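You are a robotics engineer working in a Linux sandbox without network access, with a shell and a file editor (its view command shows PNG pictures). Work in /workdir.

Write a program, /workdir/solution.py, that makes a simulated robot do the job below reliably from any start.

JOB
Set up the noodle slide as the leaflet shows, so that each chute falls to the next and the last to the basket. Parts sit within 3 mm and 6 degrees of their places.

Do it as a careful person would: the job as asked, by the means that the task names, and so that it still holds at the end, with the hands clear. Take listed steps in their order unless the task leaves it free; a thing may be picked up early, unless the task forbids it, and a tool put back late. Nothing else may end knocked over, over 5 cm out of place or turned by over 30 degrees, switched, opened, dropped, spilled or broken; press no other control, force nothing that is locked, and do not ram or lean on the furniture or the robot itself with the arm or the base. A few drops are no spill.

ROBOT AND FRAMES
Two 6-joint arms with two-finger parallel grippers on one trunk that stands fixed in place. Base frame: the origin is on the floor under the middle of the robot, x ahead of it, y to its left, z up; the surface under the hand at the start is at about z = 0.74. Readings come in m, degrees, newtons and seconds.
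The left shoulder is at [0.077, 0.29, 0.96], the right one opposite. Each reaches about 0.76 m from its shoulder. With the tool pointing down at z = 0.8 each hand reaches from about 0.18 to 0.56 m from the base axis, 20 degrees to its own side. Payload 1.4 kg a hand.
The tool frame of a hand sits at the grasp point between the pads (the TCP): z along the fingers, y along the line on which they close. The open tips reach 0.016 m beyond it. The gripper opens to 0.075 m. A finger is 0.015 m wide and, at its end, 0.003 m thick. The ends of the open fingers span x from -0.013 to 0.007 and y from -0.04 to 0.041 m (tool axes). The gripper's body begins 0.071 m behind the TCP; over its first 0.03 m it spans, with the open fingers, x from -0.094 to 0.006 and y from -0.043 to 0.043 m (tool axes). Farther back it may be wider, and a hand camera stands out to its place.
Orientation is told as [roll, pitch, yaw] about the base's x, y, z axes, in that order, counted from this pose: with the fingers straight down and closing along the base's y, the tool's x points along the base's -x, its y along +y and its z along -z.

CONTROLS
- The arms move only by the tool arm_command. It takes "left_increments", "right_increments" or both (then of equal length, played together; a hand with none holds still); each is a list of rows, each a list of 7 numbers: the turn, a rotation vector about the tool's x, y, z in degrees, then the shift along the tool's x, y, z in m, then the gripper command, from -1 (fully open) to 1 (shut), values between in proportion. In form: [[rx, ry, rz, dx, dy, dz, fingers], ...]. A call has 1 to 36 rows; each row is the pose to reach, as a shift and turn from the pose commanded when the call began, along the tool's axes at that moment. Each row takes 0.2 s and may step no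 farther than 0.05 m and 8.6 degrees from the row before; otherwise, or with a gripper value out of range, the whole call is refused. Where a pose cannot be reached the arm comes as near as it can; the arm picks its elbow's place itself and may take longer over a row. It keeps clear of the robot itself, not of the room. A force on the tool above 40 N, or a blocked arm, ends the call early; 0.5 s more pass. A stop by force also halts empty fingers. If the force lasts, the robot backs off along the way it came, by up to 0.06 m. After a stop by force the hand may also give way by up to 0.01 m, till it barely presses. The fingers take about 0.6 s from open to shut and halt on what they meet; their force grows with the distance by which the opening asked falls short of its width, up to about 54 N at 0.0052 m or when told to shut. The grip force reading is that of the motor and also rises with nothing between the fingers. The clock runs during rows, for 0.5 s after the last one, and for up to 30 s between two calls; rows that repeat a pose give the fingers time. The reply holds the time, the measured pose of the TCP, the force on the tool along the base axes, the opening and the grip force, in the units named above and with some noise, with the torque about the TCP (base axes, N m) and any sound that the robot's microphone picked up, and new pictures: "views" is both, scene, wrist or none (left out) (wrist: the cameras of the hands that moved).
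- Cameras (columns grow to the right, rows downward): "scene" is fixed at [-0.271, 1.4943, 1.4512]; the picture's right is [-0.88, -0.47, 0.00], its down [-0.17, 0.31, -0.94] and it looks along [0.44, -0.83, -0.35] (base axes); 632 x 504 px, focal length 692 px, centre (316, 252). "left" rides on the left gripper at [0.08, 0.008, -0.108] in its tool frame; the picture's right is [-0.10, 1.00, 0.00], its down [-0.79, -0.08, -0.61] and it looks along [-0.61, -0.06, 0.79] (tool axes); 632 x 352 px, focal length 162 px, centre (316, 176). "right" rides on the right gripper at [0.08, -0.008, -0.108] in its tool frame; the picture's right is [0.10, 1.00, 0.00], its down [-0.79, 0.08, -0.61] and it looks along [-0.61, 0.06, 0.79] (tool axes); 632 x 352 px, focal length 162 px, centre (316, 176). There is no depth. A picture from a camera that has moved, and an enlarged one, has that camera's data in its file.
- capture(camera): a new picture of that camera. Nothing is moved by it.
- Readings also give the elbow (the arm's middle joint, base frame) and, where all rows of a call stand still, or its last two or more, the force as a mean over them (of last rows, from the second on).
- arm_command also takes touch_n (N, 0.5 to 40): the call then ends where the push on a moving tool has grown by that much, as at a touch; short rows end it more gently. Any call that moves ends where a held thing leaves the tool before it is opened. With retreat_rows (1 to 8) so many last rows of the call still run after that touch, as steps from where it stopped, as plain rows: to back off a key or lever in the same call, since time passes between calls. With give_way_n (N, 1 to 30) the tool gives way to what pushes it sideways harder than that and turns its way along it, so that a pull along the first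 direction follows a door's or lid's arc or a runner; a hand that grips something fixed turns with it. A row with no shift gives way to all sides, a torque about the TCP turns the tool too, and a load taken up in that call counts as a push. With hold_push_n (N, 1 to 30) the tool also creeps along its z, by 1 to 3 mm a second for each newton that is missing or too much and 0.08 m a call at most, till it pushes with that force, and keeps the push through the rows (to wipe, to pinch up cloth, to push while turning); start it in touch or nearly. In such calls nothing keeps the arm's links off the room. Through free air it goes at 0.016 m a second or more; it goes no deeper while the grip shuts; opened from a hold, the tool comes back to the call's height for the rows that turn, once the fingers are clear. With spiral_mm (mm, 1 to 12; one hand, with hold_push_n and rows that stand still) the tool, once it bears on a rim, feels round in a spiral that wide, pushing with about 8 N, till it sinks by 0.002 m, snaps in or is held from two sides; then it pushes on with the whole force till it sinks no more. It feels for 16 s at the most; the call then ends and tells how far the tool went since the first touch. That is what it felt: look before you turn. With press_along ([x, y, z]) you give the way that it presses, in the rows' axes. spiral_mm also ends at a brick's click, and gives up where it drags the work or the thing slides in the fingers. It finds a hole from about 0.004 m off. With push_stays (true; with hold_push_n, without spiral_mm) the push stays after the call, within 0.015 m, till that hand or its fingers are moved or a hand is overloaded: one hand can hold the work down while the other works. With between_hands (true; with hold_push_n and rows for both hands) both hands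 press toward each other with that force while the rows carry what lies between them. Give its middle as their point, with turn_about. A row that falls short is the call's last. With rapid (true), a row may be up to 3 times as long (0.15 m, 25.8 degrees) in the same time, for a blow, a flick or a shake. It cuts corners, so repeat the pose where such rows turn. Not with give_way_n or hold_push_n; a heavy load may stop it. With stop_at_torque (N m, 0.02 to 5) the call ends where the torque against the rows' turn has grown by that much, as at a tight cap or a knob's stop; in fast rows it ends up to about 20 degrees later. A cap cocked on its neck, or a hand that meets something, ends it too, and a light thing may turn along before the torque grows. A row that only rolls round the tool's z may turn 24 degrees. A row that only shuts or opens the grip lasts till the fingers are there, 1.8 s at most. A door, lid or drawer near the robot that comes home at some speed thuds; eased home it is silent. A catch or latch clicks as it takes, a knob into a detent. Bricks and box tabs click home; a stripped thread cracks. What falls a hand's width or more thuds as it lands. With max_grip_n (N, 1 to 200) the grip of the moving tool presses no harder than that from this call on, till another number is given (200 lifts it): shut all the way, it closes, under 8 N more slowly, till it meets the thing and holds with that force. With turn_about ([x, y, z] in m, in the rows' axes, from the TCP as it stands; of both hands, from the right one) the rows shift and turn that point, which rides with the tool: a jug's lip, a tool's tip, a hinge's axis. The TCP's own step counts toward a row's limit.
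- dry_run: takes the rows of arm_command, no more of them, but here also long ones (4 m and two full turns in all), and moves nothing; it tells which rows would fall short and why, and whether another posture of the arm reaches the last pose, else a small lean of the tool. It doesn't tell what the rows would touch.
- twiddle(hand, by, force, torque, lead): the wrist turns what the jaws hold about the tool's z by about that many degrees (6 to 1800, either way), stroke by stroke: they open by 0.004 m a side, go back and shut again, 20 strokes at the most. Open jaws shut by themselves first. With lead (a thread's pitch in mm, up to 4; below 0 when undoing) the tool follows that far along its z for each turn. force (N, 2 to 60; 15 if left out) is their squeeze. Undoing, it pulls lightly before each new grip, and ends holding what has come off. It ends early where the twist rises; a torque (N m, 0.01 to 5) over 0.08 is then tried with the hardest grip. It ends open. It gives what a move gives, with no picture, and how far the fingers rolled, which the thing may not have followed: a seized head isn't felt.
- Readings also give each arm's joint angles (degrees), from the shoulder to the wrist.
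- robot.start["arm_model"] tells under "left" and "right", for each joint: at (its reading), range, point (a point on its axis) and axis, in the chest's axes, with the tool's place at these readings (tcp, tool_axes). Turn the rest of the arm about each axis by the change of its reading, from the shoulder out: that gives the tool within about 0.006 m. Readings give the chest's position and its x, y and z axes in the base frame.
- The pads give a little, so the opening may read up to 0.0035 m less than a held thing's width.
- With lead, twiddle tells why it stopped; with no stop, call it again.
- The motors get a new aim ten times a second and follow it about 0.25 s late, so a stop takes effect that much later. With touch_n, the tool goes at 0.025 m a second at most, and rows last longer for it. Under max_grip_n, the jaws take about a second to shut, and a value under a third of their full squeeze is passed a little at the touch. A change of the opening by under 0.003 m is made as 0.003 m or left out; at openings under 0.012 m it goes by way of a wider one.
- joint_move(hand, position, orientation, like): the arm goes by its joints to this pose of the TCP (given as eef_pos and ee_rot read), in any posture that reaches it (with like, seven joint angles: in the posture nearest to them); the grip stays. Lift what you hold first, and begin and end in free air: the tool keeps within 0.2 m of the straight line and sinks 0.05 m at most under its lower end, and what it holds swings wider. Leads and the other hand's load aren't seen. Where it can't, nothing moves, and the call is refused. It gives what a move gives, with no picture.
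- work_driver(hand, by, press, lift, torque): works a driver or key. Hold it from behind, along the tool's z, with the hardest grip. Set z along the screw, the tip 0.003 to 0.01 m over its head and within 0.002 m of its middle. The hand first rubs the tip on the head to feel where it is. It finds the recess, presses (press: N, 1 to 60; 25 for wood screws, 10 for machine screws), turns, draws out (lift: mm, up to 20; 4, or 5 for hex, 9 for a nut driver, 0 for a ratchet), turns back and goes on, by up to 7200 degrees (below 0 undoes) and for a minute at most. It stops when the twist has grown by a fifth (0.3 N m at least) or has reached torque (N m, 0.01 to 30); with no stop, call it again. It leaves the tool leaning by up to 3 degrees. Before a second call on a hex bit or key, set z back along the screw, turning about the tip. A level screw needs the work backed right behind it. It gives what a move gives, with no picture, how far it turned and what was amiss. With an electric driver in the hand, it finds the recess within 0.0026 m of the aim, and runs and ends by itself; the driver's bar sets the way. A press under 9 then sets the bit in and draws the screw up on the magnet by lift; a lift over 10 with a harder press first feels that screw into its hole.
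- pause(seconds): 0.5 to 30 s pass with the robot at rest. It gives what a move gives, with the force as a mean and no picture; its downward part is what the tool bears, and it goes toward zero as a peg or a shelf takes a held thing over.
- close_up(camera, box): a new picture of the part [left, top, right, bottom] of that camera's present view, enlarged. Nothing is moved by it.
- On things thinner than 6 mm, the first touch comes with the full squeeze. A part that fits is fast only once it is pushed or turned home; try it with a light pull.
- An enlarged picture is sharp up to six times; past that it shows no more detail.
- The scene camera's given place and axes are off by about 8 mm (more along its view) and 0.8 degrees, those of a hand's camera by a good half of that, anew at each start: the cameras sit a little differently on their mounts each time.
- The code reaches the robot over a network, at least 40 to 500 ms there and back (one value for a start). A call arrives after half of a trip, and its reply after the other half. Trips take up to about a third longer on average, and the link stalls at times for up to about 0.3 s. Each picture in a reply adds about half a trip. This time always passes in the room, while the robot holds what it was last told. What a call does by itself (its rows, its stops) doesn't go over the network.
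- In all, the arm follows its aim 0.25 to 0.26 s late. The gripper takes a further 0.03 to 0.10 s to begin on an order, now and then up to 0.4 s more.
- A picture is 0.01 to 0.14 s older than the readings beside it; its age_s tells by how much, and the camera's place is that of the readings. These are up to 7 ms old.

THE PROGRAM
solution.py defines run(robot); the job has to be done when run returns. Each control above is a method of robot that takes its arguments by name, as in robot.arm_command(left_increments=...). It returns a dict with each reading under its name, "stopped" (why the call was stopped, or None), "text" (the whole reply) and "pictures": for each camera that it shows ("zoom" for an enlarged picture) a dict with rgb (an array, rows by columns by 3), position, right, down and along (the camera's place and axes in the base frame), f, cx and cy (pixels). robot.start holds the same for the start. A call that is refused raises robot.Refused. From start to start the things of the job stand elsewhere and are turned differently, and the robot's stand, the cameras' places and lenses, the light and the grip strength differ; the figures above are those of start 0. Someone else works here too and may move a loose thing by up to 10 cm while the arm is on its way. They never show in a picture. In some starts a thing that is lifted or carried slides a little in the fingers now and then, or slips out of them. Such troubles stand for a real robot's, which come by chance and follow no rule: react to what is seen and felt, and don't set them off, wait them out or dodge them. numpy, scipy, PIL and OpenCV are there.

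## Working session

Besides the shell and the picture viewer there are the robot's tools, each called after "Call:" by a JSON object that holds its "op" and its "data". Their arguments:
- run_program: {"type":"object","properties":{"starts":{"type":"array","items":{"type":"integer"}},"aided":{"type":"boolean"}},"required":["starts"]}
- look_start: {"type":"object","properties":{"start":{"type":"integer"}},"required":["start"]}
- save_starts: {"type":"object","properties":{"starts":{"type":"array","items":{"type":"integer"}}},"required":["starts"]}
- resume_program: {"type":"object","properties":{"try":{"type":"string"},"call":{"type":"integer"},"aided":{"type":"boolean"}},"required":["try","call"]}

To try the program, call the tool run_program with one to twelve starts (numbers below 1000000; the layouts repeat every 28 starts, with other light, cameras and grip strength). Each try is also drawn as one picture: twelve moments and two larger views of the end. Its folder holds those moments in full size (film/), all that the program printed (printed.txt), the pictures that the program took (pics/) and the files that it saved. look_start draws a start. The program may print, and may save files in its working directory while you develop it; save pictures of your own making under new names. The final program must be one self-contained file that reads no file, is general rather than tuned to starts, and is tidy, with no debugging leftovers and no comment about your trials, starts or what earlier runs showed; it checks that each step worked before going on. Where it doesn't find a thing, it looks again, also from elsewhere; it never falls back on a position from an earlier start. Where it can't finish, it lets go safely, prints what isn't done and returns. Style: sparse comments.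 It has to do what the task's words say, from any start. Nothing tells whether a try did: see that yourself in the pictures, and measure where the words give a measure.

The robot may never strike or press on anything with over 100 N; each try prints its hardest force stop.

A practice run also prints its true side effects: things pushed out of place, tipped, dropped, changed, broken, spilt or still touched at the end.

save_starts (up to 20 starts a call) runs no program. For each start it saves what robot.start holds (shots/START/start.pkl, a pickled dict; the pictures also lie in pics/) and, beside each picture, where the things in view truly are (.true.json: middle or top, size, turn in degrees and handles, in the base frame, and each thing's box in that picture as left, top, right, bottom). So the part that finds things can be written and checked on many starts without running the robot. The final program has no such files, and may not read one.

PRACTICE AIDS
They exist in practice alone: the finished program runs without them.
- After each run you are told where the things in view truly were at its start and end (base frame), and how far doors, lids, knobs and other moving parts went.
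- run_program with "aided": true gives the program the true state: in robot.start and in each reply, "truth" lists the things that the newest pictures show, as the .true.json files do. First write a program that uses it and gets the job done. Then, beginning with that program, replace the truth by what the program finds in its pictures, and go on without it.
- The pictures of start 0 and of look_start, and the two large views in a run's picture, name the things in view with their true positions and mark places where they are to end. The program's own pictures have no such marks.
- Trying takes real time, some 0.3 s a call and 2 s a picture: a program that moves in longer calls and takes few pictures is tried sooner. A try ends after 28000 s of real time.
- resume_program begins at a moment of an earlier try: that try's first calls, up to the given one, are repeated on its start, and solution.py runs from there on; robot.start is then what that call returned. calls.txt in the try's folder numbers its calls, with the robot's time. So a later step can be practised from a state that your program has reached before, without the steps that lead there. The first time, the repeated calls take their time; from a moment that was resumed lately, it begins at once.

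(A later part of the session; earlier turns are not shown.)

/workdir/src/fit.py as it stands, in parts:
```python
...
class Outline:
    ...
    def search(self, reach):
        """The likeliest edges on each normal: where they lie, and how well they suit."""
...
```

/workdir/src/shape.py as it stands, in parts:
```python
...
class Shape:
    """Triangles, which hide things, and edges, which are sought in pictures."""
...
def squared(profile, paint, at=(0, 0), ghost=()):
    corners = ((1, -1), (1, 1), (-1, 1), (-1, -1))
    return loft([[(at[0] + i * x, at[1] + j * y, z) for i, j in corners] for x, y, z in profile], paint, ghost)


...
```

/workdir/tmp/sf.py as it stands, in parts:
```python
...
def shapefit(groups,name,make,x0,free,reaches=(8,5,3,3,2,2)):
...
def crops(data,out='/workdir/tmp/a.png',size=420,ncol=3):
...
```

```bash
cd /workdir && cat > tmp/bl.py <<'EOF'
import sys,glob,re,collections
c=collections.defaultdict(list)
for run in sys.argv[1:]:
  for d in sorted(glob.glob(f'/workdir/runs/{run}_start*')):
    cur=None
    for l in open(d+'/log.txt'):
        m=re.search(r'\] put (.*) slot',l)
        if m: cur=[d.split('start')[1],0,0]; c[m.group(1).split()[-1]].append(cur)
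        elif '] put ' in l: cur=None
        if cur and 'BLOCKED' in l: cur[1]+=1
        if cur and 'rehearse' in l: cur[2]+=1
for k,v in c.items(): print(k,len(v),'rehearsals %.1f'%(sum(x[2] for x in v)/len(v)),'blocked:',*['s%s:%d'%(x[0],x[1]) for x in v if x[1]])
EOF
python tmp/bl.py 021; N=50 W=120 ./lg 021:6 620 720 'PICK|put|hand|meas|press|BLOCK|gripped|close|step|seated|stock' | cut -c1-110
```

```text
pump 10 rehearsals 21.8 blocked: s0:3 s1:1 s10:1 s6:2 s7:2 s7:1 s7:2
basket 8 rehearsals 5.9 blocked:
cup 16 rehearsals 3.8 blocked:
dish 8 rehearsals 7.8 blocked:
post 51 rehearsals 4.8 blocked: s10:2 s4:1
chute 24 rehearsals 6.2 blocked: s0:2 s10:1
riser 9 rehearsals 10.7 blocked: s0:1 s1:1 s5:1 s6:4 s6:2
spout 11 rehearsals 9.7 blocked: s5:3 s6:1 s6:3
623 gripped 0.64 [0.2 -0.3 0.4 -0.7 -0.1 0.3] [1.3 1.2 0.8 0.7 0.7 3.5]
624 put riser slot 0.22
628 in hand [0.78 0.73 0.73] 3 0.9 SLID [-1.3 -0.2 -0.4 -0. -3.3 0.]
628 measured 0.91/228 0.98/189 0.95/330 [0.8 0.8 0.5 0.4 0.4 2.] ERR(-1 0 2 y2 t3/2)
632 in hand [0.71 0.7 0.69] 3 0.81 SLID [0.2 -0.1 0.2 -0. -1.6 -0.]
632 measured 0.75/181 0.84/125 0.94/267 [1. 1.1 0.6 0.8 0.6 1.9] ERR(1 2 2 y2 t3/1)
639 step 7.5 [3.2 0.1 11.3 0.2 -0.8 -0.3] [-1.5 0. 3.4]
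639 BLOCKED [-0.12 0.01]
644 in hand [0.76 0.7 0.7] 3 0.9 SLID [0. 0.1 0. -0. -1. 0.]
644 measured 0.83/197 0.87/134 0.93/230 [0.9 0.9 0.5 0.3 0.3 1.8] ERR(1 2 2 y1 t1/4)
650 step 10.5 [2.6 0.8 12.2 -0.2 -0.8 0.1] [-2.1 0.9 2.5]
650 BLOCKED [1.32 0.29]
656 in hand [0.74 0.68 0.72] 3 0.86 SLID [-0. -0.1 0. -0.2 -0.8 0.3]
656 measured 0.81/172 0.89/132 0.92/236 [0.9 0.9 0.6 0.3 0.3 1.8] ERR(1 1 2 y1 t2/3)
663 step 10.5 [1.7 0.9 10.9 0.1 -0.2 0.2] [-1.8 -1.2 2.6]
664 step 7.5 [3.5 0.3 10.8 0.1 -0.7 0.2] [-0.6 -0.2 3.9]
664 BLOCKED [-0.75 0.17]
668 in hand [0.76 0.72 0.72] 3 0.92 SLID [0.3 -0.2 0.3 -0.1 -1.7 0.3]
668 measured 0.81/188 0.91/128 0.93/257 [0.9 0.9 0.5 0.3 0.3 1.8] ERR(0 2 2 y-1 t1/1)
676 step 10.5 [0.7 0.8 11.7 -0. -0.5 0.1] [0. -0.3 1.8]
677 step 7.5 [2.6 0.9 11.1 0.2 -1.2 0.2] [-0.2 -0.2 3.2]
677 BLOCKED [-0.07 -1.7]
679 put riser slot 0.25
683 in hand [0.78 0.72 0.73] 3 0.91 [0.1 0. 0.1 0. -0.7 0.1]
683 measured 0.86/261 0.99/186 0.96/354 [0.6 0.6 0.4 0.3 0.3 1.4] ERR(-1 2 2 y-1 t0/2)
687 in hand [0.73 0.68 0.69] 3 0.88 SLID [0.3 0.2 0.1 0.1 -1.7 -0.]
687 measured 0.71/139 0.87/131 0.90/229 [0.9 0.9 0.5 0.4 0.3 1.7] ERR(1 2 2 y-1 t1/2)
692 step 10.5 [1.2 0.3 12. 0.2 -0.5 -0.4] [0. 0.2 2.7]
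693 step 7.5 [3.6 -0.1 11.4 0.2 -1.3 -0.5] [-1.2 0.1 4.3]
693 BLOCKED [-0.51 0.02]
698 in hand [0.72 0.67 0.69] 3 0.82 [0.2 -0.1 0.1 -0.1 -0.8 0.3]
698 measured 0.77/170 0.88/137 0.95/225 [0.7 0.7 0.5 0.3 0.3 1.4] ERR(0 0 2 y1 t0/3)
702 step 10.5 [2.2 0.7 12.2 0.2 -0.3 -0.] [-0.1 -0.4 2.6]
703 step 7.5 [4.1 -0.1 11.9 0.2 -1. -0.1] [-0.9 -0.6 3.8]
703 BLOCKED [0.82 0.53]
707 in hand [0.71 0.67 0.67] 3 0.85 SLID [0.2 -0.1 0.2 -0.1 -1.9 0.3]
707 measured 0.79/182 0.86/132 0.87/215 [0.9 0.9 0.6 0.3 0.3 1.7] ERR(0 1 2 y1 t0/2)
711 step 10.5 [-0.1 0.3 10.9 0. -0.2 0.1] [-0.3 -0.1 1.8]
712 step 7.5 [0.3 0. 6.7 0. -0.1 0.1] [-1.6 -0.1 2.2]
713 step 4.5 [0.4 -0. 4.1 0. -0.1 0.1] [0.3 0.7 1.4]
714 step 1.5 [0.1 -0.2 2.2 0. -0.3 0.1] [0. 1.2 1.9]
715 step -1.5 [0.3 0.3 -0.7 -0. -0.2 0.2] [-1.5 0.6 1.5]
719 stock riser 0.73 220
719 seated? riser [0.2 -0.1 3. -0.3 -0.4 -0.] 0.73 232 ERR(-1 0 4 y-0 t0/0)
719 SETBACK the riser is not seated
```

```bash
cd /workdir && for s in 0 1 4 5 6 7 10 13; do echo "== $s $(awk '/put pump/{on=1} /PICK 1 /{exit} on' runs/021_start$s/log.txt | grep -E 'BLOCKED|pressed|seated\?|SLID|step 1[0-3]' | sed -E 's/^\[[^]]*\] +//; s/ +/ /g; s/\[ /[/g; s/ \]/]/g; s/in hand.*SLID/SLID/; s/(step [0-9.]+ \[[^ ]+ [^ ]+ [^ ]+).*/\1]/' | head -12 | cut -c1-70| tr '\n' ';')"; done; cd tmp; cat > ps.py <<'EOF'
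from sf import *
import re
def pairs(name,runs=('021',),nth=2,least=0.7):
    out=[]
    for run in runs:
      for d in sorted(glob.glob(f'/workdir/runs/{run}_start*')):
        r=run+':'+d.split('start')[1]; on=False; cnt=0
        for l in open(d+'/log.txt'):
            m=re.match(r'\[(\d+) ',l)
            if not m: continue
            n=int(m.group(1))
            if '] put ' in l: on=name in l; cnt=0
            if on and 'measured' in l and float(l.split('measured')[1].split('/')[0])>least:
                cnt+=1
                if cnt==nth: out+=[(r,[n-1,n])]
    return out
def make(x):
    a,b,H,c,h=x
    def ring(a,b,z,c): return [(a,-b+c,z),(a,b-c,z),(a-c,b,z),(-a+c,b,z),(-a,b-c,z),(-a,-b+c,z),(-a+c,-b,z),(a-c,-b,z)]
    return Shape(squared([(0, 0, 0), (a, b, 0), (a, b, H), (h, h, H), (h, h, 38), (0, 0, 38)], WHITE))
if __name__=='__main__':
    gs=pairs('pump')[:8]; print(gs)
    x,data=shapefit(gs,'pump',make,[20,25,50,0,4.8],[0,1,2,4],(6,4,3,3,2)); crops(data[:3]+data[5:8],size=325,ncol=4)
EOF
python ps.py
```

```text
== 0 step 13.5 [0.6 0.2 15.];step 10.5 [1.5 0.9 14.1];BLOCKED [0.27 0.37];step 13.5 [0.7 -1.6 14.9];step 10.5 [1. -1.3 14.1];BLOCKED [-0.5 -1.];step 13.5 [-0. -0.4 15.];step 10.5 [0.3 -0.3 14.4];BLOCKED [-1.36 0.53];step 13.5 [-0.1 -0.1 13.8];step 10.5 [-0.7 -0.8 9.4];seated? pump [0.4 1. -1.1 0.7 0. -0.1] 0.99 223 ERR(1 0 -0 y-0 t1/0);
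== 1 step 13.5 [0.2 0.5 15.3];step 10.5 [0.3 1.4 14.5];BLOCKED [-0.05 -0.19];step 13.5 [0.8 -0.6 13.1];step 10.5 [0.8 -0.5 10.3];seated? pump [-0.1 -1.1 -0.6 0.5 0.6 -0.1] 0.9 308 ERR(0 -0 0 y-0 t1/0;seated? pump [0.3 -0.7 -0.7 0.2 0.2 -0.3] 0.97 223 ERR(-0 -1 0 y-0 t0/;
== 4 step 10.5 [-0.8 0.5 10.];seated? pump [0.3 0.5 -1. 0.8 -0.3 -0.4] 0.95 263 ERR(-0 -1 -0 y-1 t1/;
== 5 step 13.5 [0.8 0. 13.7];step 10.5 [-0.1 0.2 10.5];seated? pump [0.4 0.9 -0.8 0.6 -0.1 -0.3] 0.97 288 ERR(-0 -0 0 y-0 t1/;
== 6 step 10.5 [0.8 0. 13.4];SLID [0.3 0. 1. -0.1 -6. -0.];pressed [-1.4 0. 12.7 0.4 6.5 0.3];BLOCKED [0.33 0.02];step 13.5 [-0.5 0.1 14.8];step 10.5 [0.5 -0.4 13.2];SLID [-0.1 0. 0.8 0.1 -3. -0.1];pressed [-0.7 -0.1 14.1 0.1 3.4 0.1];BLOCKED [-1.47 -0.45];step 13.5 [-0.4 -0. 14.9];step 10.5 [0.9 0.1 10.6];seated? pump [-0.2 -0.4 -1. 0.6 -0.1 -0.2] 0.97 269 ERR(0 -0 0 y-0 t1/;
== 7 step 13.5 [-0.2 1.2 15.7];step 10.5 [0.6 3.1 12.4];SLID [0.5 -0.1 0.7 0.2 -6.5 -0.6];pressed [0.3 -1.3 13.4 -5.4 0. -0.7];BLOCKED [-0.01 0.39];step 13.5 [0.4 0.4 15.];step 10.5 [0.5 2.3 13.2];BLOCKED [0.34 -0.65];SLID [0.2 -0. 0.6 0.1 -5.3 0.];step 13.5 [0.1 -0.4 16.1];step 10.5 [0.5 1.7 13.2];seated? pump [-0.5 3.1 7.4 18. 0.2 0.7] 0.96 270 ERR(1 -1 0 y1 t18/19);
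== 10 step 13.5 [0.3 0.3 15.1];step 10.5 [0.8 0.2 14.5];BLOCKED [0.22 0.19];step 10.5 [0.4 0.1 14.5];seated? pump [-0. 0.3 -0.9 0.7 -0. -0.4] 0.93 281 ERR(-0 0 0 y-1 t1/0);
== 13 step 13.5 [-0. 0.2 14.3];step 10.5 [0.4 0.2 11.8];seated? pump [-0. -0.1 -0.7 0.8 -0.5 0.] 0.98 311 ERR(-1 -2 0 y-1 t1/0;
[('021:0', [74, 75]), ('021:1', [73, 74]), ('021:10', [74, 75]), ('021:13', [73, 74]), ('021:4', [76, 77]), ('021:5', [75, 76]), ('021:6', [75, 76]), ('021:7', [75, 76])]
[19.94 24.75 49.89  0.    4.99] [0.02 0.03 0.04 0.06] ['0.96/0.49', '0.92/0.74', '0.99/0.49', '0.95/0.57', '0.97/0.49', '0.96/0.53', '0.93/0.64', '0.93/0.65']
```

View /workdir/tmp/a.png

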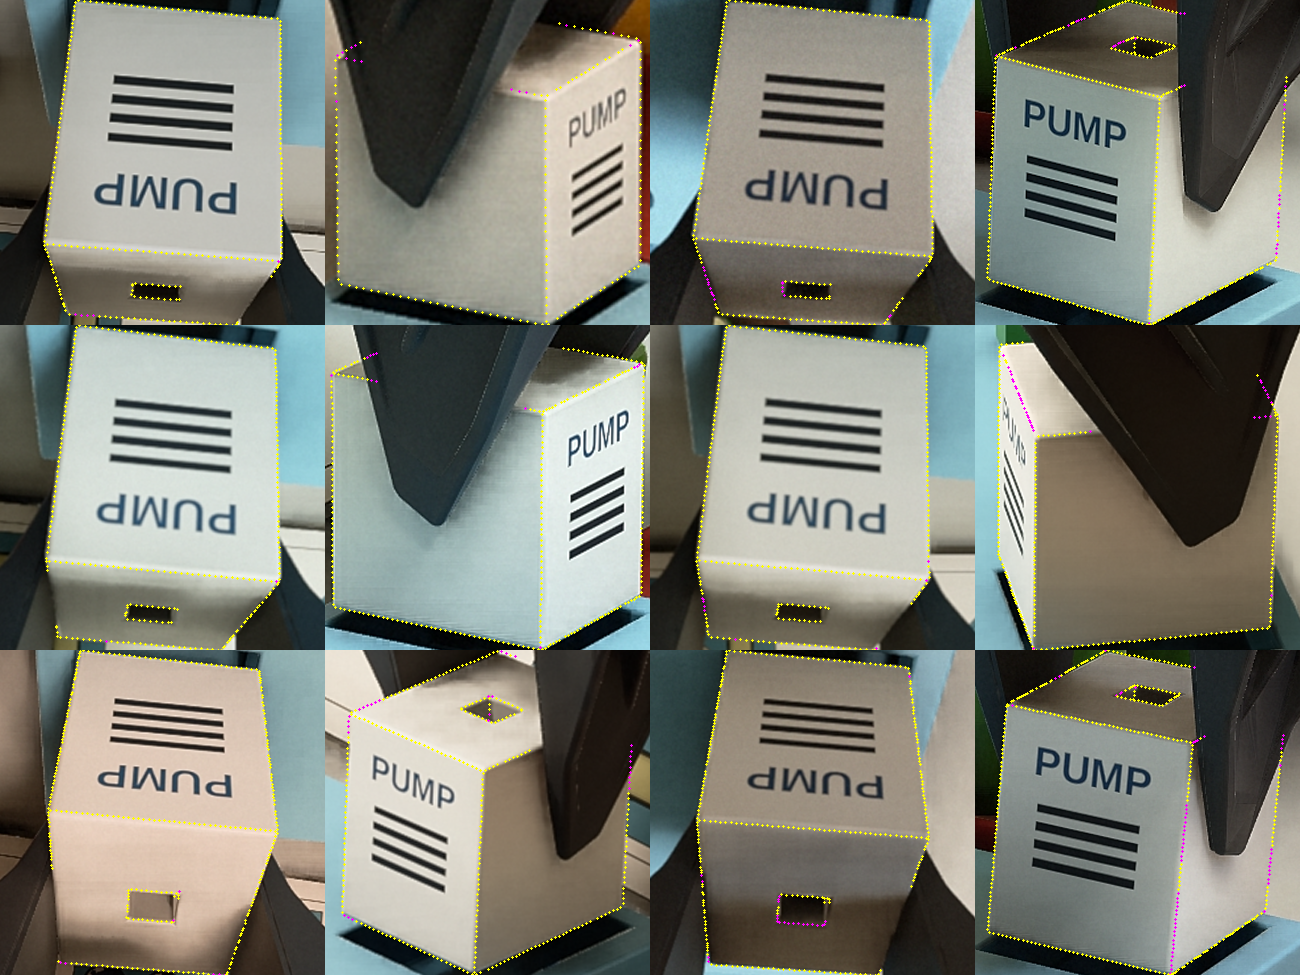

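```bash
cd /workdir; wc -l src/*.py; cat mk.sh
```

```text
   144 src/arm.py
    39 src/colour.py
    54 src/dev.py
   327 src/fit.py
   543 src/job.py
   155 src/kin.py
   245 src/parts.py
   133 src/plan.py
   184 src/seek.py
   118 src/shape.py
    91 src/xa.py
  2033 total
#!/bin/sh
# mk.sh [final] : builds solution.py
cd /workdir/src
ALL="kin shape colour fit parts arm seek plan job"
if [ "$1" = final ]; then for n in $ALL; do cat $n.py; done | grep -v '#DBG' > ../solution.py
else for n in ${*:-$ALL} dev; do cat $n.py; done > ../solution.py; fi
```

```bash
cd /workdir; cat src/job.py
```

```text
# ----------------------------------------------------------------------- the job

PATIENCE = 40
OVERVIEW = [140, 0, 492, 196]
VANTAGES = (0.34, 0.06), (0.47, 0.15), (0.34, 0.26), (0.5, 0.33), (0.34, 0.42), (0.47, 0.51)
GLANCES = (-0.08, 0.08, 0.92, -70, 5), (-0.12, 0, 0.92, 20, 10), (-0.14, 0.03, 0.89, -20, 45), (-0.03, 0.03, 0.9, -10, 30)


def misfit(T, seat):
    """Shift and turn from the seat to T, in the room's axes."""
    return np.r_[T[:3, 3] - seat[:3, 3], rotvec(T[:3, :3] @ seat[:3, :3].T)]


def displaced(T, d):
    return pose(rot(d[3:]) @ T[:3, :3], T[:3, 3] + d[:3])


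class Descent:
    """Takes the load straight down to its seat, a function that tells where that is by what is known now."""
    ERRORS = grid(*[np.linspace(-0.003, 0.003, 13)] * 2, [0])

    def __init__(self, arm, seat, entry, slack):
        self.arm, self.seat, self.entry, self.slack = arm, seat, entry, slack
        self.bias, self.aim, self.entered, self.height, self.runs = np.zeros(6), np.zeros(3), np.zeros(3), 0.0, 0
        self.odds = np.exp(-0.5 * (norm(self.ERRORS) / 0.0012) ** 2)

    def miss(self):
        return misfit(self.arm.held.place(), moved(self.seat(), self.aim))

    def aligned(self, leave):
        return norm(self.miss()[:2]) < leave * self.slack and norm(self.miss()[3:]) < leave * rad(3)

    def move(self, *heights, rest=4):
        tools = [displaced(moved(self.seat(), self.aim + h * EZ), self.bias) @ inv(self.arm.held.T) for h in heights]
        if norm(offset(self.arm.fk(self.arm.solve(tools[-1])) @ self.arm.hand.T @ self.arm.fingers.T, tools[-1])[:3]) > 0.003:
            raise Setback('the place is out of reach')
        self.height = heights[-1]
        self.arm.straight(*tools, pace=0.006, rest=rest)

    def line_up(self, look):
        """Ends just above the rim. The joints stick, so each correction takes a fresh run-up."""
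        for n in range(24):
            height, leave = self.entry + (0.0045 if self.runs else 0.01), 0.35 + 0.02 * n
            self.move(height + 0.014, height)
            self.runs += 1
            say('  rehearse', 1000 * height, mmdeg(self.miss()), self.aligned(leave), self.arm.force)  #DBG
            if look and self.runs > 1 and self.aligned(leave + 0.3):
                look()
                look = None
            error = self.miss() - np.r_[height * EZ, 0, 0, 0]
            if norm(error[:3]) > 0.012:
                raise Setback('the hand does not come to the place')
            if self.runs > 1 and self.aligned(leave) and self.miss()[2] > self.entry + 0.0005:
                while self.aligned(leave + 0.15) and self.miss()[2] > self.entry + 0.002 and self.height > self.entry - 0.004:
                    self.move(self.height - 0.003, rest=3)
                    say('  creep', 1000 * self.height, mmdeg(self.miss()), self.arm.force)  #DBG
                if self.aligned(leave + 0.15):
                    return
            self.bias -= error * max(1 / self.runs, 0.35, min(norm(error[:2]) / 0.004, 0.8))

    def press(self, push):
        """Goes down till home or held up."""
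        lag, self.entered = self.miss()[2] - self.height, self.miss()[:3] * (EX + EY) + self.aim
        while self.miss()[2] > 0.0005 and self.miss()[2] - self.height < lag + push:
            lag = min(lag, self.miss()[2] - self.height)
            self.move(self.height - 0.003, rest=2)
            say('  step', 1000 * self.height, mmdeg(self.miss()), self.arm.force)  #DBG
            if self.miss()[2] > self.entry - 0.003 and norm(self.miss()[:2]) > self.slack + 0.001:
                break

    def back_off(self):
        """After coming down on the rim: aims at where the opening is now likeliest to be."""
        say('  BLOCKED', 1000 * self.entered[:2])  #DBG
        self.move(self.entry + 0.015)
        self.odds *= 1 - 0.95 * self.chance(self.entered)
        self.aim = self.ERRORS[(self.chance(self.ERRORS[:, None]) @ self.odds).argmax()]

    def chance(self, d):
        """Of going in when this far off, for each error that the measurement may have."""
        return ramp(norm(d + self.ERRORS), 1.4 * self.slack, 0.3 * self.slack)


class Job:
    def __init__(self, robot):
        self.belief, self.rng = Belief(), np.random.default_rng(0)
        self.arms = [Arm(robot, side, self.belief) for side in ('left', 'right')]
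        camera = Body(camera_of(robot.start['pictures']['scene']))
        self.scene = Eye(robot, 'scene', self.belief.add(camera, spread([0.008, 0.008, 0.015], 0.8)))
        self.base, self.slots = Part(BASE, np.eye(4)), leaflet_steps()
        self.things, self.shunned, self.surveys, self.stop, self.origin = [], [], 0, None, None
        self.stale, self.fresh, self.lost, self.checked, self.tries = True, False, False, False, 0

    def solids(self, without=None):
        return FURNITURE + [block for thing in self.things if thing is not without for block in thing.solids()]

    def fitted(self):
        return [slot.part for slot in self.slots if slot.part]

    def loose(self):
        return [thing for thing in self.things if thing.kind in STOCK and thing.parent is None]

    def support(self, slot):
        return slot.on.part if slot.on else self.base

    def seat(self, slot):
        """Where the slot is now; the way round is taken from the base, for its support may have gone in turned."""
        T, home = self.support(slot).place(), self.base.place() @ (slot.on.home if slot.on else np.eye(4))
        turned_back = T @ self.support(slot).kind.turns
        return turned_back[norm(offset(home, turned_back)[:, 3:]).argmin()] @ slot.T

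    def go(self, arm, goal):
        for other in self.arms:
            if other is not arm and np.abs(other.q - other.parking).max() > rad(8):
                self.travel(other, other.parking)
        self.travel(arm, goal)

    def travel(self, arm, goal):
        for margin in 0.022, 0.014, 0.007:
            path = route(arm, goal, max(arm.width, arm.opening), self.solids(arm.held), margin, self.rng)
            if path is not None:
                say('  go', arm.side, len(path), margin, where(arm.fk(goal)))  #DBG
                return arm.follow(*path[:, None])
        raise Setback('no clear way')

    def vantage(self, arm, p, heading, lean):
        """Takes the camera to look from about there; False if that cannot be done."""
        q = arm.ik(pose(hand_axes(rad(heading), rad(lean + np.arange(0, 45, 3))), np.add(p, np.outer([0, 0.04, 0.08], EZ))[:, None]))
        q = q[arm.margin(q) > rad(6)]
        q = q[gaps(arm, q, OPEN, self.solids()) > 0.025] if len(q) else q
        if len(q):
            arm.opening = OPEN
            self.go(arm, q[0])
        return len(q) > 0

    def scene_view(self, points):
        self.belief.loosen(self.scene.camera, spread(0.0003, 0.02))
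        screen = [b for a in self.arms for b in (a.hand, a.fingers, Body(np.eye(4), CAMERA_HOUSING, a.hand))]
        return View(self.scene.picture(self.scene.whole.box_round(points)), self.scene.camera, self.scene.whole.grey, screen)

    def look(self, views, sought, reaches):
        self.belief.fit(views, self.things, sought, reaches)
        snap(self, views, sought)  #DBG

    # ---- getting the bearings

    def find_base(self, view):
        blue = likeness(view.smooth, view.grey)[..., BLUE] > 0.6
        labels, count = ndimage.label(ndimage.binary_opening(blue, np.ones((3, 3))))
        before, tries = self.belief.save(), []
        for label in 1 + np.argsort(-np.bincount(labels.ravel())[1:])[:2]:
            points = view.on_level(np.argwhere(labels == label)[:, ::-1], TABLE + 0.015)
            middle, _, angle = cv2.minAreaRect(points[:, :2].astype(np.float32))
            for turn in range(4):
                self.base.T = upright((*middle, TABLE), rad(angle + 90 * turn))
                self.belief.add(self.base, spread([0.03, 0.03, 0.0002], [0.03, 0.03, 8]))
                self.belief.fit([view], [self.base] + self.fitted(), [self.base], (60, 30, 12, 4))
                tries.append((self.base.match * (self.base.seen > 150), self.belief.save()))
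                self.belief.restore(before)
        match, best = max(tries + [(0, before)], key=lambda t: t[0])
        say('base', [round(t[0], 2) for t in tries])  #DBG
        self.belief.restore(best if match > 0.7 else before)
        return match > 0.7

    def calibrate(self):
        """Learns the errors of joints and cameras by looking at the base from several sides."""
        for arm in self.arms:
            for x, y in (0.33, 0.1), (0.3, 0), (0.38, 0.2):
                self.vantage(arm, (x, y * arm.sign, 1.01), -20 * arm.sign, 15)
                if self.things or self.find_base(arm.view(box=[105, 0, 527, 234])):
                    break
            else:
                raise Setback('the base is not to be seen')
            self.things = [self.base]
            self.look([arm.view(self.base.corners(0.03))], [self.base], (60, 30, 12, 4))
            x, y = self.base.T[:2, 3]
            for dx, dy, z, heading, lean in GLANCES:
                if self.vantage(arm, (x + dx, y + dy * arm.sign, z), heading * arm.sign, lean):
                    self.look([arm.view(self.base.corners(0.02))], [self.base], (40, 16, 6, 3))
            view = arm.view(apply(arm.tool, CORNERS * (0.01, 0.05, 0.02)))
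            view.screen = []
            self.belief.fit([view], [arm.fingers], [arm.fingers], (24, 10, 4))
            say('calibrated', arm.side, self.base.match, arm.fingers.match, deg(arm.joints.error), where(self.base.T))  #DBG
            self.vantage(arm, (0.34, 0.06 * arm.sign, 1.01), 0, 15)

    def check_base(self):
        for arm in self.arms:
            self.travel(arm, arm.parking)
        before = self.belief.save()
        self.belief.loosen(self.base, spread([0.002, 0.002, 0], [0, 0, 0.5]))
        self.look([self.scene_view(self.base.corners(0.05))], [self.base], (60, 24, 10, 4))
        say('scene', self.base.match, self.base.seen, where(self.base.T))  #DBG
        if self.base.match < 0.6:
            self.belief.restore(before)
            self.find_base(self.scene_view(self.base.corners(0.12)))
        self.lost = False

    def look_round(self, vantages):
        """Views from above, each with a camera of its own that stays where it was."""
        self.check_base()
        views = []
        for arm in self.arms:
            for x, y in vantages + self.rng.uniform(-0.03, 0.03, (len(vantages), 2)) * (self.surveys > 0):
                if self.vantage(arm, (x, y * arm.sign, 1.01), 0, 15):
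                    views.append(arm.view(box=OVERVIEW))
                    self.look(views[-1:], [self.base], (16, 8, 3))
                    views[-1].camera = self.belief.freeze(arm.eye.camera)
                    views[-1].screen = [Body(inv(arm.eye.camera.T), b.shape, views[-1].camera) for b in (arm.hand, arm.fingers)]
            self.travel(arm, arm.parking)
        self.forget(*self.loose())
        self.review(views + [self.scene_view(np.r_[self.base.corners(0.08), self.base.corners() + 0.26 * EZ])])
        self.belief.drop(*[view.camera for view in views])
        return views

    def survey(self):
        """Finds the trays, the leaflet and all parts that are not in place."""
        survey = Survey(self.look_round(VANTAGES), (0.2, -0.75), (0.85, 0.8))
        self.things = [thing for thing in self.things if thing.kind not in FIXTURES]
        for kind in FIXTURES + (CHUTE, POST, CUP, BASKET, PUMP, SPOUT, DISH, RISER):
            missing = STOCK.get(kind, 1) - sum(thing.kind is kind for thing in self.things)
            find(survey, self.things, kind, missing, 0.6 if self.surveys % 2 == 0 else 0.5)
        self.surveys, self.stale, self.fresh = self.surveys + 1, False, True

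    def forget(self, *parts):
        self.belief.drop(*parts)
        self.things = [thing for thing in self.things if thing not in parts]

    def lose(self, arm):
        self.forget(arm.held)
        arm.held, self.stale = None, True

    def seated(self, slot, part):
        """Whether the part has gone home; if so, it is from now on taken to ride on its support."""
        homes = self.seat(slot) @ part.kind.turns
        home = homes[norm(offset(homes, part.place())[:, 3:]).argmin()]
        d = offset(home, part.place())
        say('  seated?', slot.name, mmdeg(d), part.match, part.seen, true_of(part, self.base))  #DBG
        if norm(d[:2]) > 0.005 or d[2] > 0.0028 or norm(d[3:5]) > rad(4.5) or abs(d[5]) > rad(8) and not part.kind.round:
            return False
        self.belief.hang(part, self.support(slot))
        part.home = inv(part.parent.place()) @ home
        return True

    def rest(self, *parts):
        """Parts that have gone home keep within the play of their places."""
        for part in parts:
            part.T = nudge(part.home, np.clip(offset(part.home, part.T), -part.kind.play, part.kind.play))
            self.belief.add(part, np.diag(0.6 * part.kind.play) ** 2)

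    def take_stock(self, slot, views):
        """Looks for a part in or on a slot; False if there is none."""
        seat, part = self.seat(slot), Part(slot.kind, np.eye(4))
        doubt = level_doubt(seat, [0.001, 0.001, 0.002], [1.5, 1.5, 2])
        settle(views, self.things, part, moved(seat, np.outer([0, 0.5, 1], slot.kind.entry * EZ)), doubt, (16, 8, 4))
        say('  stock', slot.name, part.match, part.seen)  #DBG
        if part.match < 0.5 or part.seen < 40:
            return False
        self.things.append(self.belief.add(part, doubt))
        self.look(views, [part] + self.support(slot).chain(), (5, 3))
        if self.seated(slot, part):
            self.rest(part)
            slot.part = part
        return True

    def review(self, views):
        """Goes through the slots, from the bottom up, to see which are filled."""
        for part in self.fitted():
            self.belief.loosen(part, spread([0.0005, 0.0005, 0.001], 1))
        self.look(views, [self.base] + self.fitted(), (10, 6, 3))
        for slot in self.slots:
            if slot.part and (slot.on and not slot.on.part or slot.part.seen > 60 and slot.part.match < 0.35 or not self.seated(slot, slot.part)):
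                say('GONE', slot.name, slot.part.match, slot.part.seen)  #DBG
                self.forget(slot.part)
                slot.part, self.stale = None, True
        self.rest(*self.fitted())
        for slot in self.slots:
            if not slot.part and self.support(slot):
                self.take_stock(slot, views)

    # ---- handling

    def inspect(self, arm, part):
        """Measures a part from above, and sees whether its neighbours are still where they were."""
        centre = apply(part.T, part.shape.middle)
        way = unit((centre - arm.root) * (1, 1, 0))
        above = np.r_[centre[:2], max(part.corners()[:, 2].max() + 0.07, TABLE + 0.14)]
        if not any(self.vantage(arm, above - back * way + rise * EZ, deg(math.atan2(way[1], way[0])), 0)
                   for back, rise in ((0.02, 0), (0.08, 0), (0.05, 0.1), (0.15, 0.05), (0.22, 0.1))):
            raise Setback('the %s cannot be looked at' % part.kind.name)
        before, view = part.T, arm.view(part.corners(0.02))
        turns = upright((0, 0, 0), rad([0, 30, -30] if len(part.kind.turns) == 4 else [0, 180] if part.kind is CHUTE else [0]))
        doubt = level_doubt(before, [0.005, 0.005, 0.0012], [1, 1, 6]) + spread(0, [0, 0, 8])
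        settle([view], self.things, part, before @ turns, doubt, (40, 20, 8, 4))
        if part.match < 0.85:
            say('  tight', part.match, part.detail)  #DBG
            leaning = tumble([view], self.things, part)
            doubt = doubt if leaning is None else leaning
        say('  inspect', part.match, part.seen, mmdeg(offset(before, part.T)), where(part.T), true_of(part, self.base))  #DBG
        if part.match < 0.5 or norm(offset(before, part.T)[:3]) > 0.03:
            snap(self, [view], [part])  #DBG
            part.T = before
            raise Setback('the %s is not where it was' % part.kind.name)
        self.belief.add(part, doubt)
        self.look([view], [part], (6, 3))
        near = [other for other in self.loose() if other is not part and norm((other.T - part.T)[:2, 3]) < 0.17]
        if near and not self.fresh:
            view = arm.view(np.concatenate([other.corners(0.01) for other in near]))
            for other in near:
                copy = settle([view], [t for t in self.things if t is not other], Part(other.kind, other.T), [other.T],
                              level_doubt(other.T, [0.004, 0.004, 0.001], [1, 1, 5]), (16, 8, 4))
                say('  near', other.kind.name, copy.match, copy.seen)  #DBG
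                if copy.seen > 50 and copy.match < 0.35:
                    raise Setback('the %s has been moved' % other.kind.name)

    def pick(self, arm, part, g):
        kind = part.kind
        arm.opening = kind.openings[g]
        self.go(arm, arm.solve(part.T @ kind.grasps[g] @ shift(z=-BACK)))
        before, view, saved = part.T, arm.view(part.corners(0.015)), self.belief.save()
        self.belief.loosen(part, level_doubt(part.T, [0.0015, 0.0015, 0.0005], 0.3))
        self.look([view], [part], (24, 10, 4))
        change, tool = offset(before, part.T), part.T @ kind.grasps[g]
        say('  close', part.match, part.seen, mmdeg(change), where(part.T), true_of(part, self.base))  #DBG
        if part.match < 0.5:
            self.shunned.append((arm, before @ kind.grasps[g]))
            self.belief.restore(saved)
            self.belief.drop(part)
            raise Setback('the %s is not seen clearly' % kind.name)
        if norm(change[:3]) > 0.007 or norm(change[3:]) > rad(5):
            return
        self.shunned.append((arm, tool))
        near = tool @ shift(z=-0.025)
        arm.straight(near, pace=0.012, rest=3)
        bias = -misfit(arm.tool, near)
        for _ in range(3):
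            arm.straight(displaced(tool, bias), pace=0.006, rest=3)
            miss = misfit(arm.tool, tool)
            say('  reach', mmdeg(bias), mmdeg(miss))  #DBG
            if norm(miss[:3]) < 0.002:
                break
            bias -= 0.7 * miss
        arm.grip(0, kind.force)
        say('  width', 1000 * arm.width, 1000 * kind.widths[g])  #DBG
        if abs(arm.width - kind.widths[g]) > 0.005 or arm.width < 0.0006:
            arm.grip(kind.openings[g])
            self.belief.drop(part)
            raise Setback('the %s is not in the fingers' % kind.name)
        arm.held, arm.held_width, self.origin, self.fresh, self.tries = part, arm.width, part.T, False, 0
        self.belief.hang(part, arm.fingers)
        self.belief.loosen(part, felt_at(part.T, spread([0.0008, 0.002, 0.0005], [2, 0.7, 2])))
        before = part.T
        self.look([arm.view(part.corners(0.005))], [part], (20, 10, 4))
        say('  gripped', part.match, mmdeg(offset(inv(before), inv(part.T))), sd(self.belief.doubt_of(part, arm.fingers)))  #DBG
        arm.straight(moved(displaced(tool, bias), (kind.entry + LIFT) * EZ), pace=0.008, rest=0)

    def check_hold(self, arm, view):
        """Finds the load anew if it has slid in the fingers."""
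        part, tries = arm.held, []
        before, pixels = part.T, view.project(part.corners())
        slide = level_doubt(part.place(), [0.001, 0.001, 0.003], 0) + felt_at(part.T, spread([0.002, 0.0003, 0.002], [1.5, 5, 1.5]))
        down = np.r_[-part.place()[2, :3], 0, 0, 0]
        for n, reach in enumerate([0, 24, 70] + [40] * 24):
            if n > 2:
                if max(t[1] for t in tries) > 0.75:
                    break
                part.step(self.rng.multivariate_normal(down * self.rng.uniform(0, 0.022), 2 * slide))
            if reach:
                cast_about([view], self.things, part, slide * (reach / 35) ** 2, reach)
            fit([view], self.things, [part], [part], slide / 4, (8, 4) if reach else (4, 3))
            slid = norm(view.project(part.corners()) - pixels).mean() / view.f * 0.13 > 0.001
            tries.append((part.detail - 0.05 * (reach > 0), part.match, slid, part.T))
            part.T = before
        _, match, slid, after = max(tries, key=lambda t: t[0])
        say('  in hand', np.array([t[0] for t in tries[:3]]), len(tries), match, 'SLID' * int(slid), mmdeg(offset(inv(before), inv(after))))  #DBG
        if match < 0.3:
            snap(self, [view], [part])  #DBG
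            if arm.width < min(0.004, arm.held_width / 2):
                self.lose(arm)
            raise Setback('the %s is not to be seen in the fingers' % part.kind.name)
        part.T = after if slid else before
        self.belief.loosen(part, slide * (1 if slid else 0.01))

    def measure(self, arm, seat, supports, first=False):
        """Measures the load against its place, with the hand's camera and the scene's."""
        part = arm.held
        points = np.r_[part.corners(0.006), apply(seat, CORNERS * 0.025)]
        views = [arm.view(points), self.scene_view(points)] + ([arm.view(self.base.corners(0.01))] if first else [])
        self.belief.loosen(self.base, spread([0.0003, 0.0003, 0], [0, 0, 0.1]))
        self.check_hold(arm, views[0])
        saved = self.belief.save()
        self.look(views, [part] + supports, (24, 10, 5, 3) if first else (10, 5, 3))
        say('  measured', *['%.2f/%d' % (b.match, b.seen) for b in [part] + supports], sd(self.belief.doubt_of(part, supports[0])), true_of(part, self.base))  #DBG
        if any(body.seen > 100 and body.match < 0.4 for body in supports):
            self.belief.restore(saved)
            self.stale = self.lost = True
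            raise Setback('the place of the %s is not where it was' % part.kind.name)

    def shaken(self, arm, supports):
        self.belief.loosen(arm.hand, spread(0.001, 0.3))
        self.belief.loosen(self.base, spread([0.001, 0.001, 0], [0, 0, 0.3]))
        self.rest(*supports[:-1])

    def insert(self, arm, seat, supports):
        kind = arm.held.kind
        descent = Descent(arm, seat, kind.entry, kind.slack)
        self.measure(arm, seat(), supports, first=True)
        for _ in range(4):
            descent.line_up(lambda: self.measure(arm, seat(), supports))
            descent.press(0.006 if kind.pegged else 0.004)
            if 0.002 < descent.miss()[2] < kind.entry - 0.002:
                self.shaken(arm, supports)
                self.measure(arm, seat(), supports)
                say('  pressed', mmdeg(descent.miss()))  #DBG
            if descent.miss()[2] < kind.entry - 0.004:
                return
            descent.back_off()
            self.shaken(arm, supports)
        raise Setback('the %s does not go in' % kind.name)

    def set_down(self, arm, spot):
        descent = Descent(arm, spot, 0.0045, 0.01)
        self.check_hold(arm, arm.view(arm.held.corners(0.006)))
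        descent.line_up(None)
        descent.press(0.003)

    def put(self, arm, slot, aside=False):
        """Takes the load to its slot or its planned stop; failing that, to any free place."""
        part, kind = arm.held, arm.held.kind
        solids, openings = self.solids(part), np.minimum(arm.held_width + np.array([0.019, 0.011]), OPEN)
        lay_flat = apply(self.origin, part.shape.points)[:, 2].min() < TABLE + 0.008 and kind is not RISER
        choices = [lambda: [self.stop], lambda: [self.origin] * int(lay_flat),
                   lambda: spots(part, self.things, kind.rests[:kind is not RISER]), lambda: spots(part, self.things, kind.rests[1:]),
                   lambda: spots(part, self.things, [kind.resting(hand_axes(0, rad(20)) @ part.T[:3, :3])])]
        for stops in (choice() for choice in choices[aside:]):
            if stops:
                seats = np.array([self.seat(slot) if stop is None else stop for stop in stops])[:, None] @ kind.turns
                tools = (seats @ inv(part.T)).reshape(-1, 4, 4)
                costs = np.array([rate(arm, tools, np.full(len(tools), o), kind.entry, solids) for o in openings]) + [[0], [2]]
                costs += 0.3 * norm(np.nan_to_num(arm.ik(tools))[:, 4:])
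                if np.isfinite(costs.min()):
                    break
        else:
            raise Setback('nowhere to put the %s' % kind.name)
        o, n, k = np.unravel_index(costs.argmin(), (2,) + seats.shape[:2])
        stop = stops[n]
        say('put', slot.name, 'slot' if stop is None else where(stop), costs.min())  #DBG

        def seat():
            return (self.seat(slot) if stop is None else stop) @ kind.turns[k]

        self.go(arm, arm.solve(moved(seat(), (kind.entry + LIFT) * EZ) @ inv(part.T)))
        if stop is None:
            self.insert(arm, seat, self.support(slot).chain())
        else:
            self.set_down(arm, seat)
        left_at = part.place()
        arm.grip(openings[o])
        arm.held = None
        self.belief.drop(part)
        part.parent, part.T = None, left_at if stop is None else seat()
        arm.straight(arm.tool @ shift(z=-BACK), pace=0.012)
        if stop is None:
            self.confirm(arm, slot, part)

    def confirm(self, arm, slot, part):
        points, supports = part.corners(0.02), self.support(slot).chain()
        views = [arm.view(points), self.scene_view(points)]
        self.shaken(arm, supports)
        self.look(views, supports, (16, 8, 4))
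        self.forget(part)
        if not self.take_stock(slot, views):
            self.things.append(part)
        self.shunned = []
        if not slot.part:
            raise Setback('the %s is not seated' % part.kind.name)

    def advance(self, slot):
        self.checked = False
        for arm in self.arms:
            if arm.held:
                self.tries += 1
                if self.lost and self.tries < 3:
                    return self.check_base()
                return self.put(arm, slot, aside=self.lost or self.tries > (8 if slot.kind is RISER else 3))
        if self.stale:
            return self.survey()
        parts = [part for part in self.loose() if part.kind is slot.kind]
        astray = [part for part in parts if level_at(part.corners(), [self.base]) > TABLE and part.corners()[:, 2].min() > TABLE + 0.004]
        cost, stage = plan(self.arms, self.things, astray or parts, self.seat(slot), self.shunned)
        if stage is None:
            raise Setback('no %s within reach' % slot.kind.name)
        part, arm, g, self.stop = stage
        say('PICK' if part in self.belief.bodies else '  aim', self.slots.index(slot), slot.name, arm.side, cost, where(part.T), 'lean', deg(np.arccos(-0.9999 * (part.T @ part.kind.grasps[g])[2, 2])), 1000 * part.kind.widths[g], self.stop is not None and where(self.stop))  #DBG
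        if part in self.belief.bodies:
            self.pick(arm, part, g)
        else:
            self.inspect(arm, part)

    def recover(self):
        """Gets the hands clear; with nothing in them, everything is looked at anew."""
        for arm in self.arms:
            if arm.held and arm.width < arm.held_width - min(0.005, arm.held_width / 2):
                self.lose(arm)
        self.stale = self.stale or not any(arm.held for arm in self.arms)
        for arm in self.arms:
            if gaps(arm, arm.q[None], arm.width, self.solids(arm.held), arm.held)[0] < 0.005:
                arm.straight(moved(arm.tool, LIFT * EZ) if arm.held else arm.tool @ shift(z=-BACK), pace=0.008)

    def work(self):
        setbacks, troubled = 0, False
        while setbacks < PATIENCE:
            slot = next((slot for slot in self.slots if not slot.part), None)
            try:
                if troubled:
                    troubled = False
                    self.recover()
                elif not self.things:
                    self.calibrate()
                elif slot:
                    self.advance(slot)
                elif not self.checked:
                    self.look_round(VANTAGES[:3])
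                    self.checked = True
                else:
                    return
            except Setback as why:
                say('SETBACK', why)  #DBG
                setbacks, troubled = setbacks + 1, True
        self.let_go(slot)
        print('Not in place:', ', '.join(slot.name for slot in self.slots if not slot.part))

    def let_go(self, slot):
        for arm in sorted(self.arms, key=lambda arm: not arm.held) * 3:
            with contextlib.suppress(Setback):
                self.recover()
                if arm.held:
                    self.put(arm, slot, aside=True)
                self.travel(arm, arm.parking)


def run(robot):
    Job(robot).work()
```

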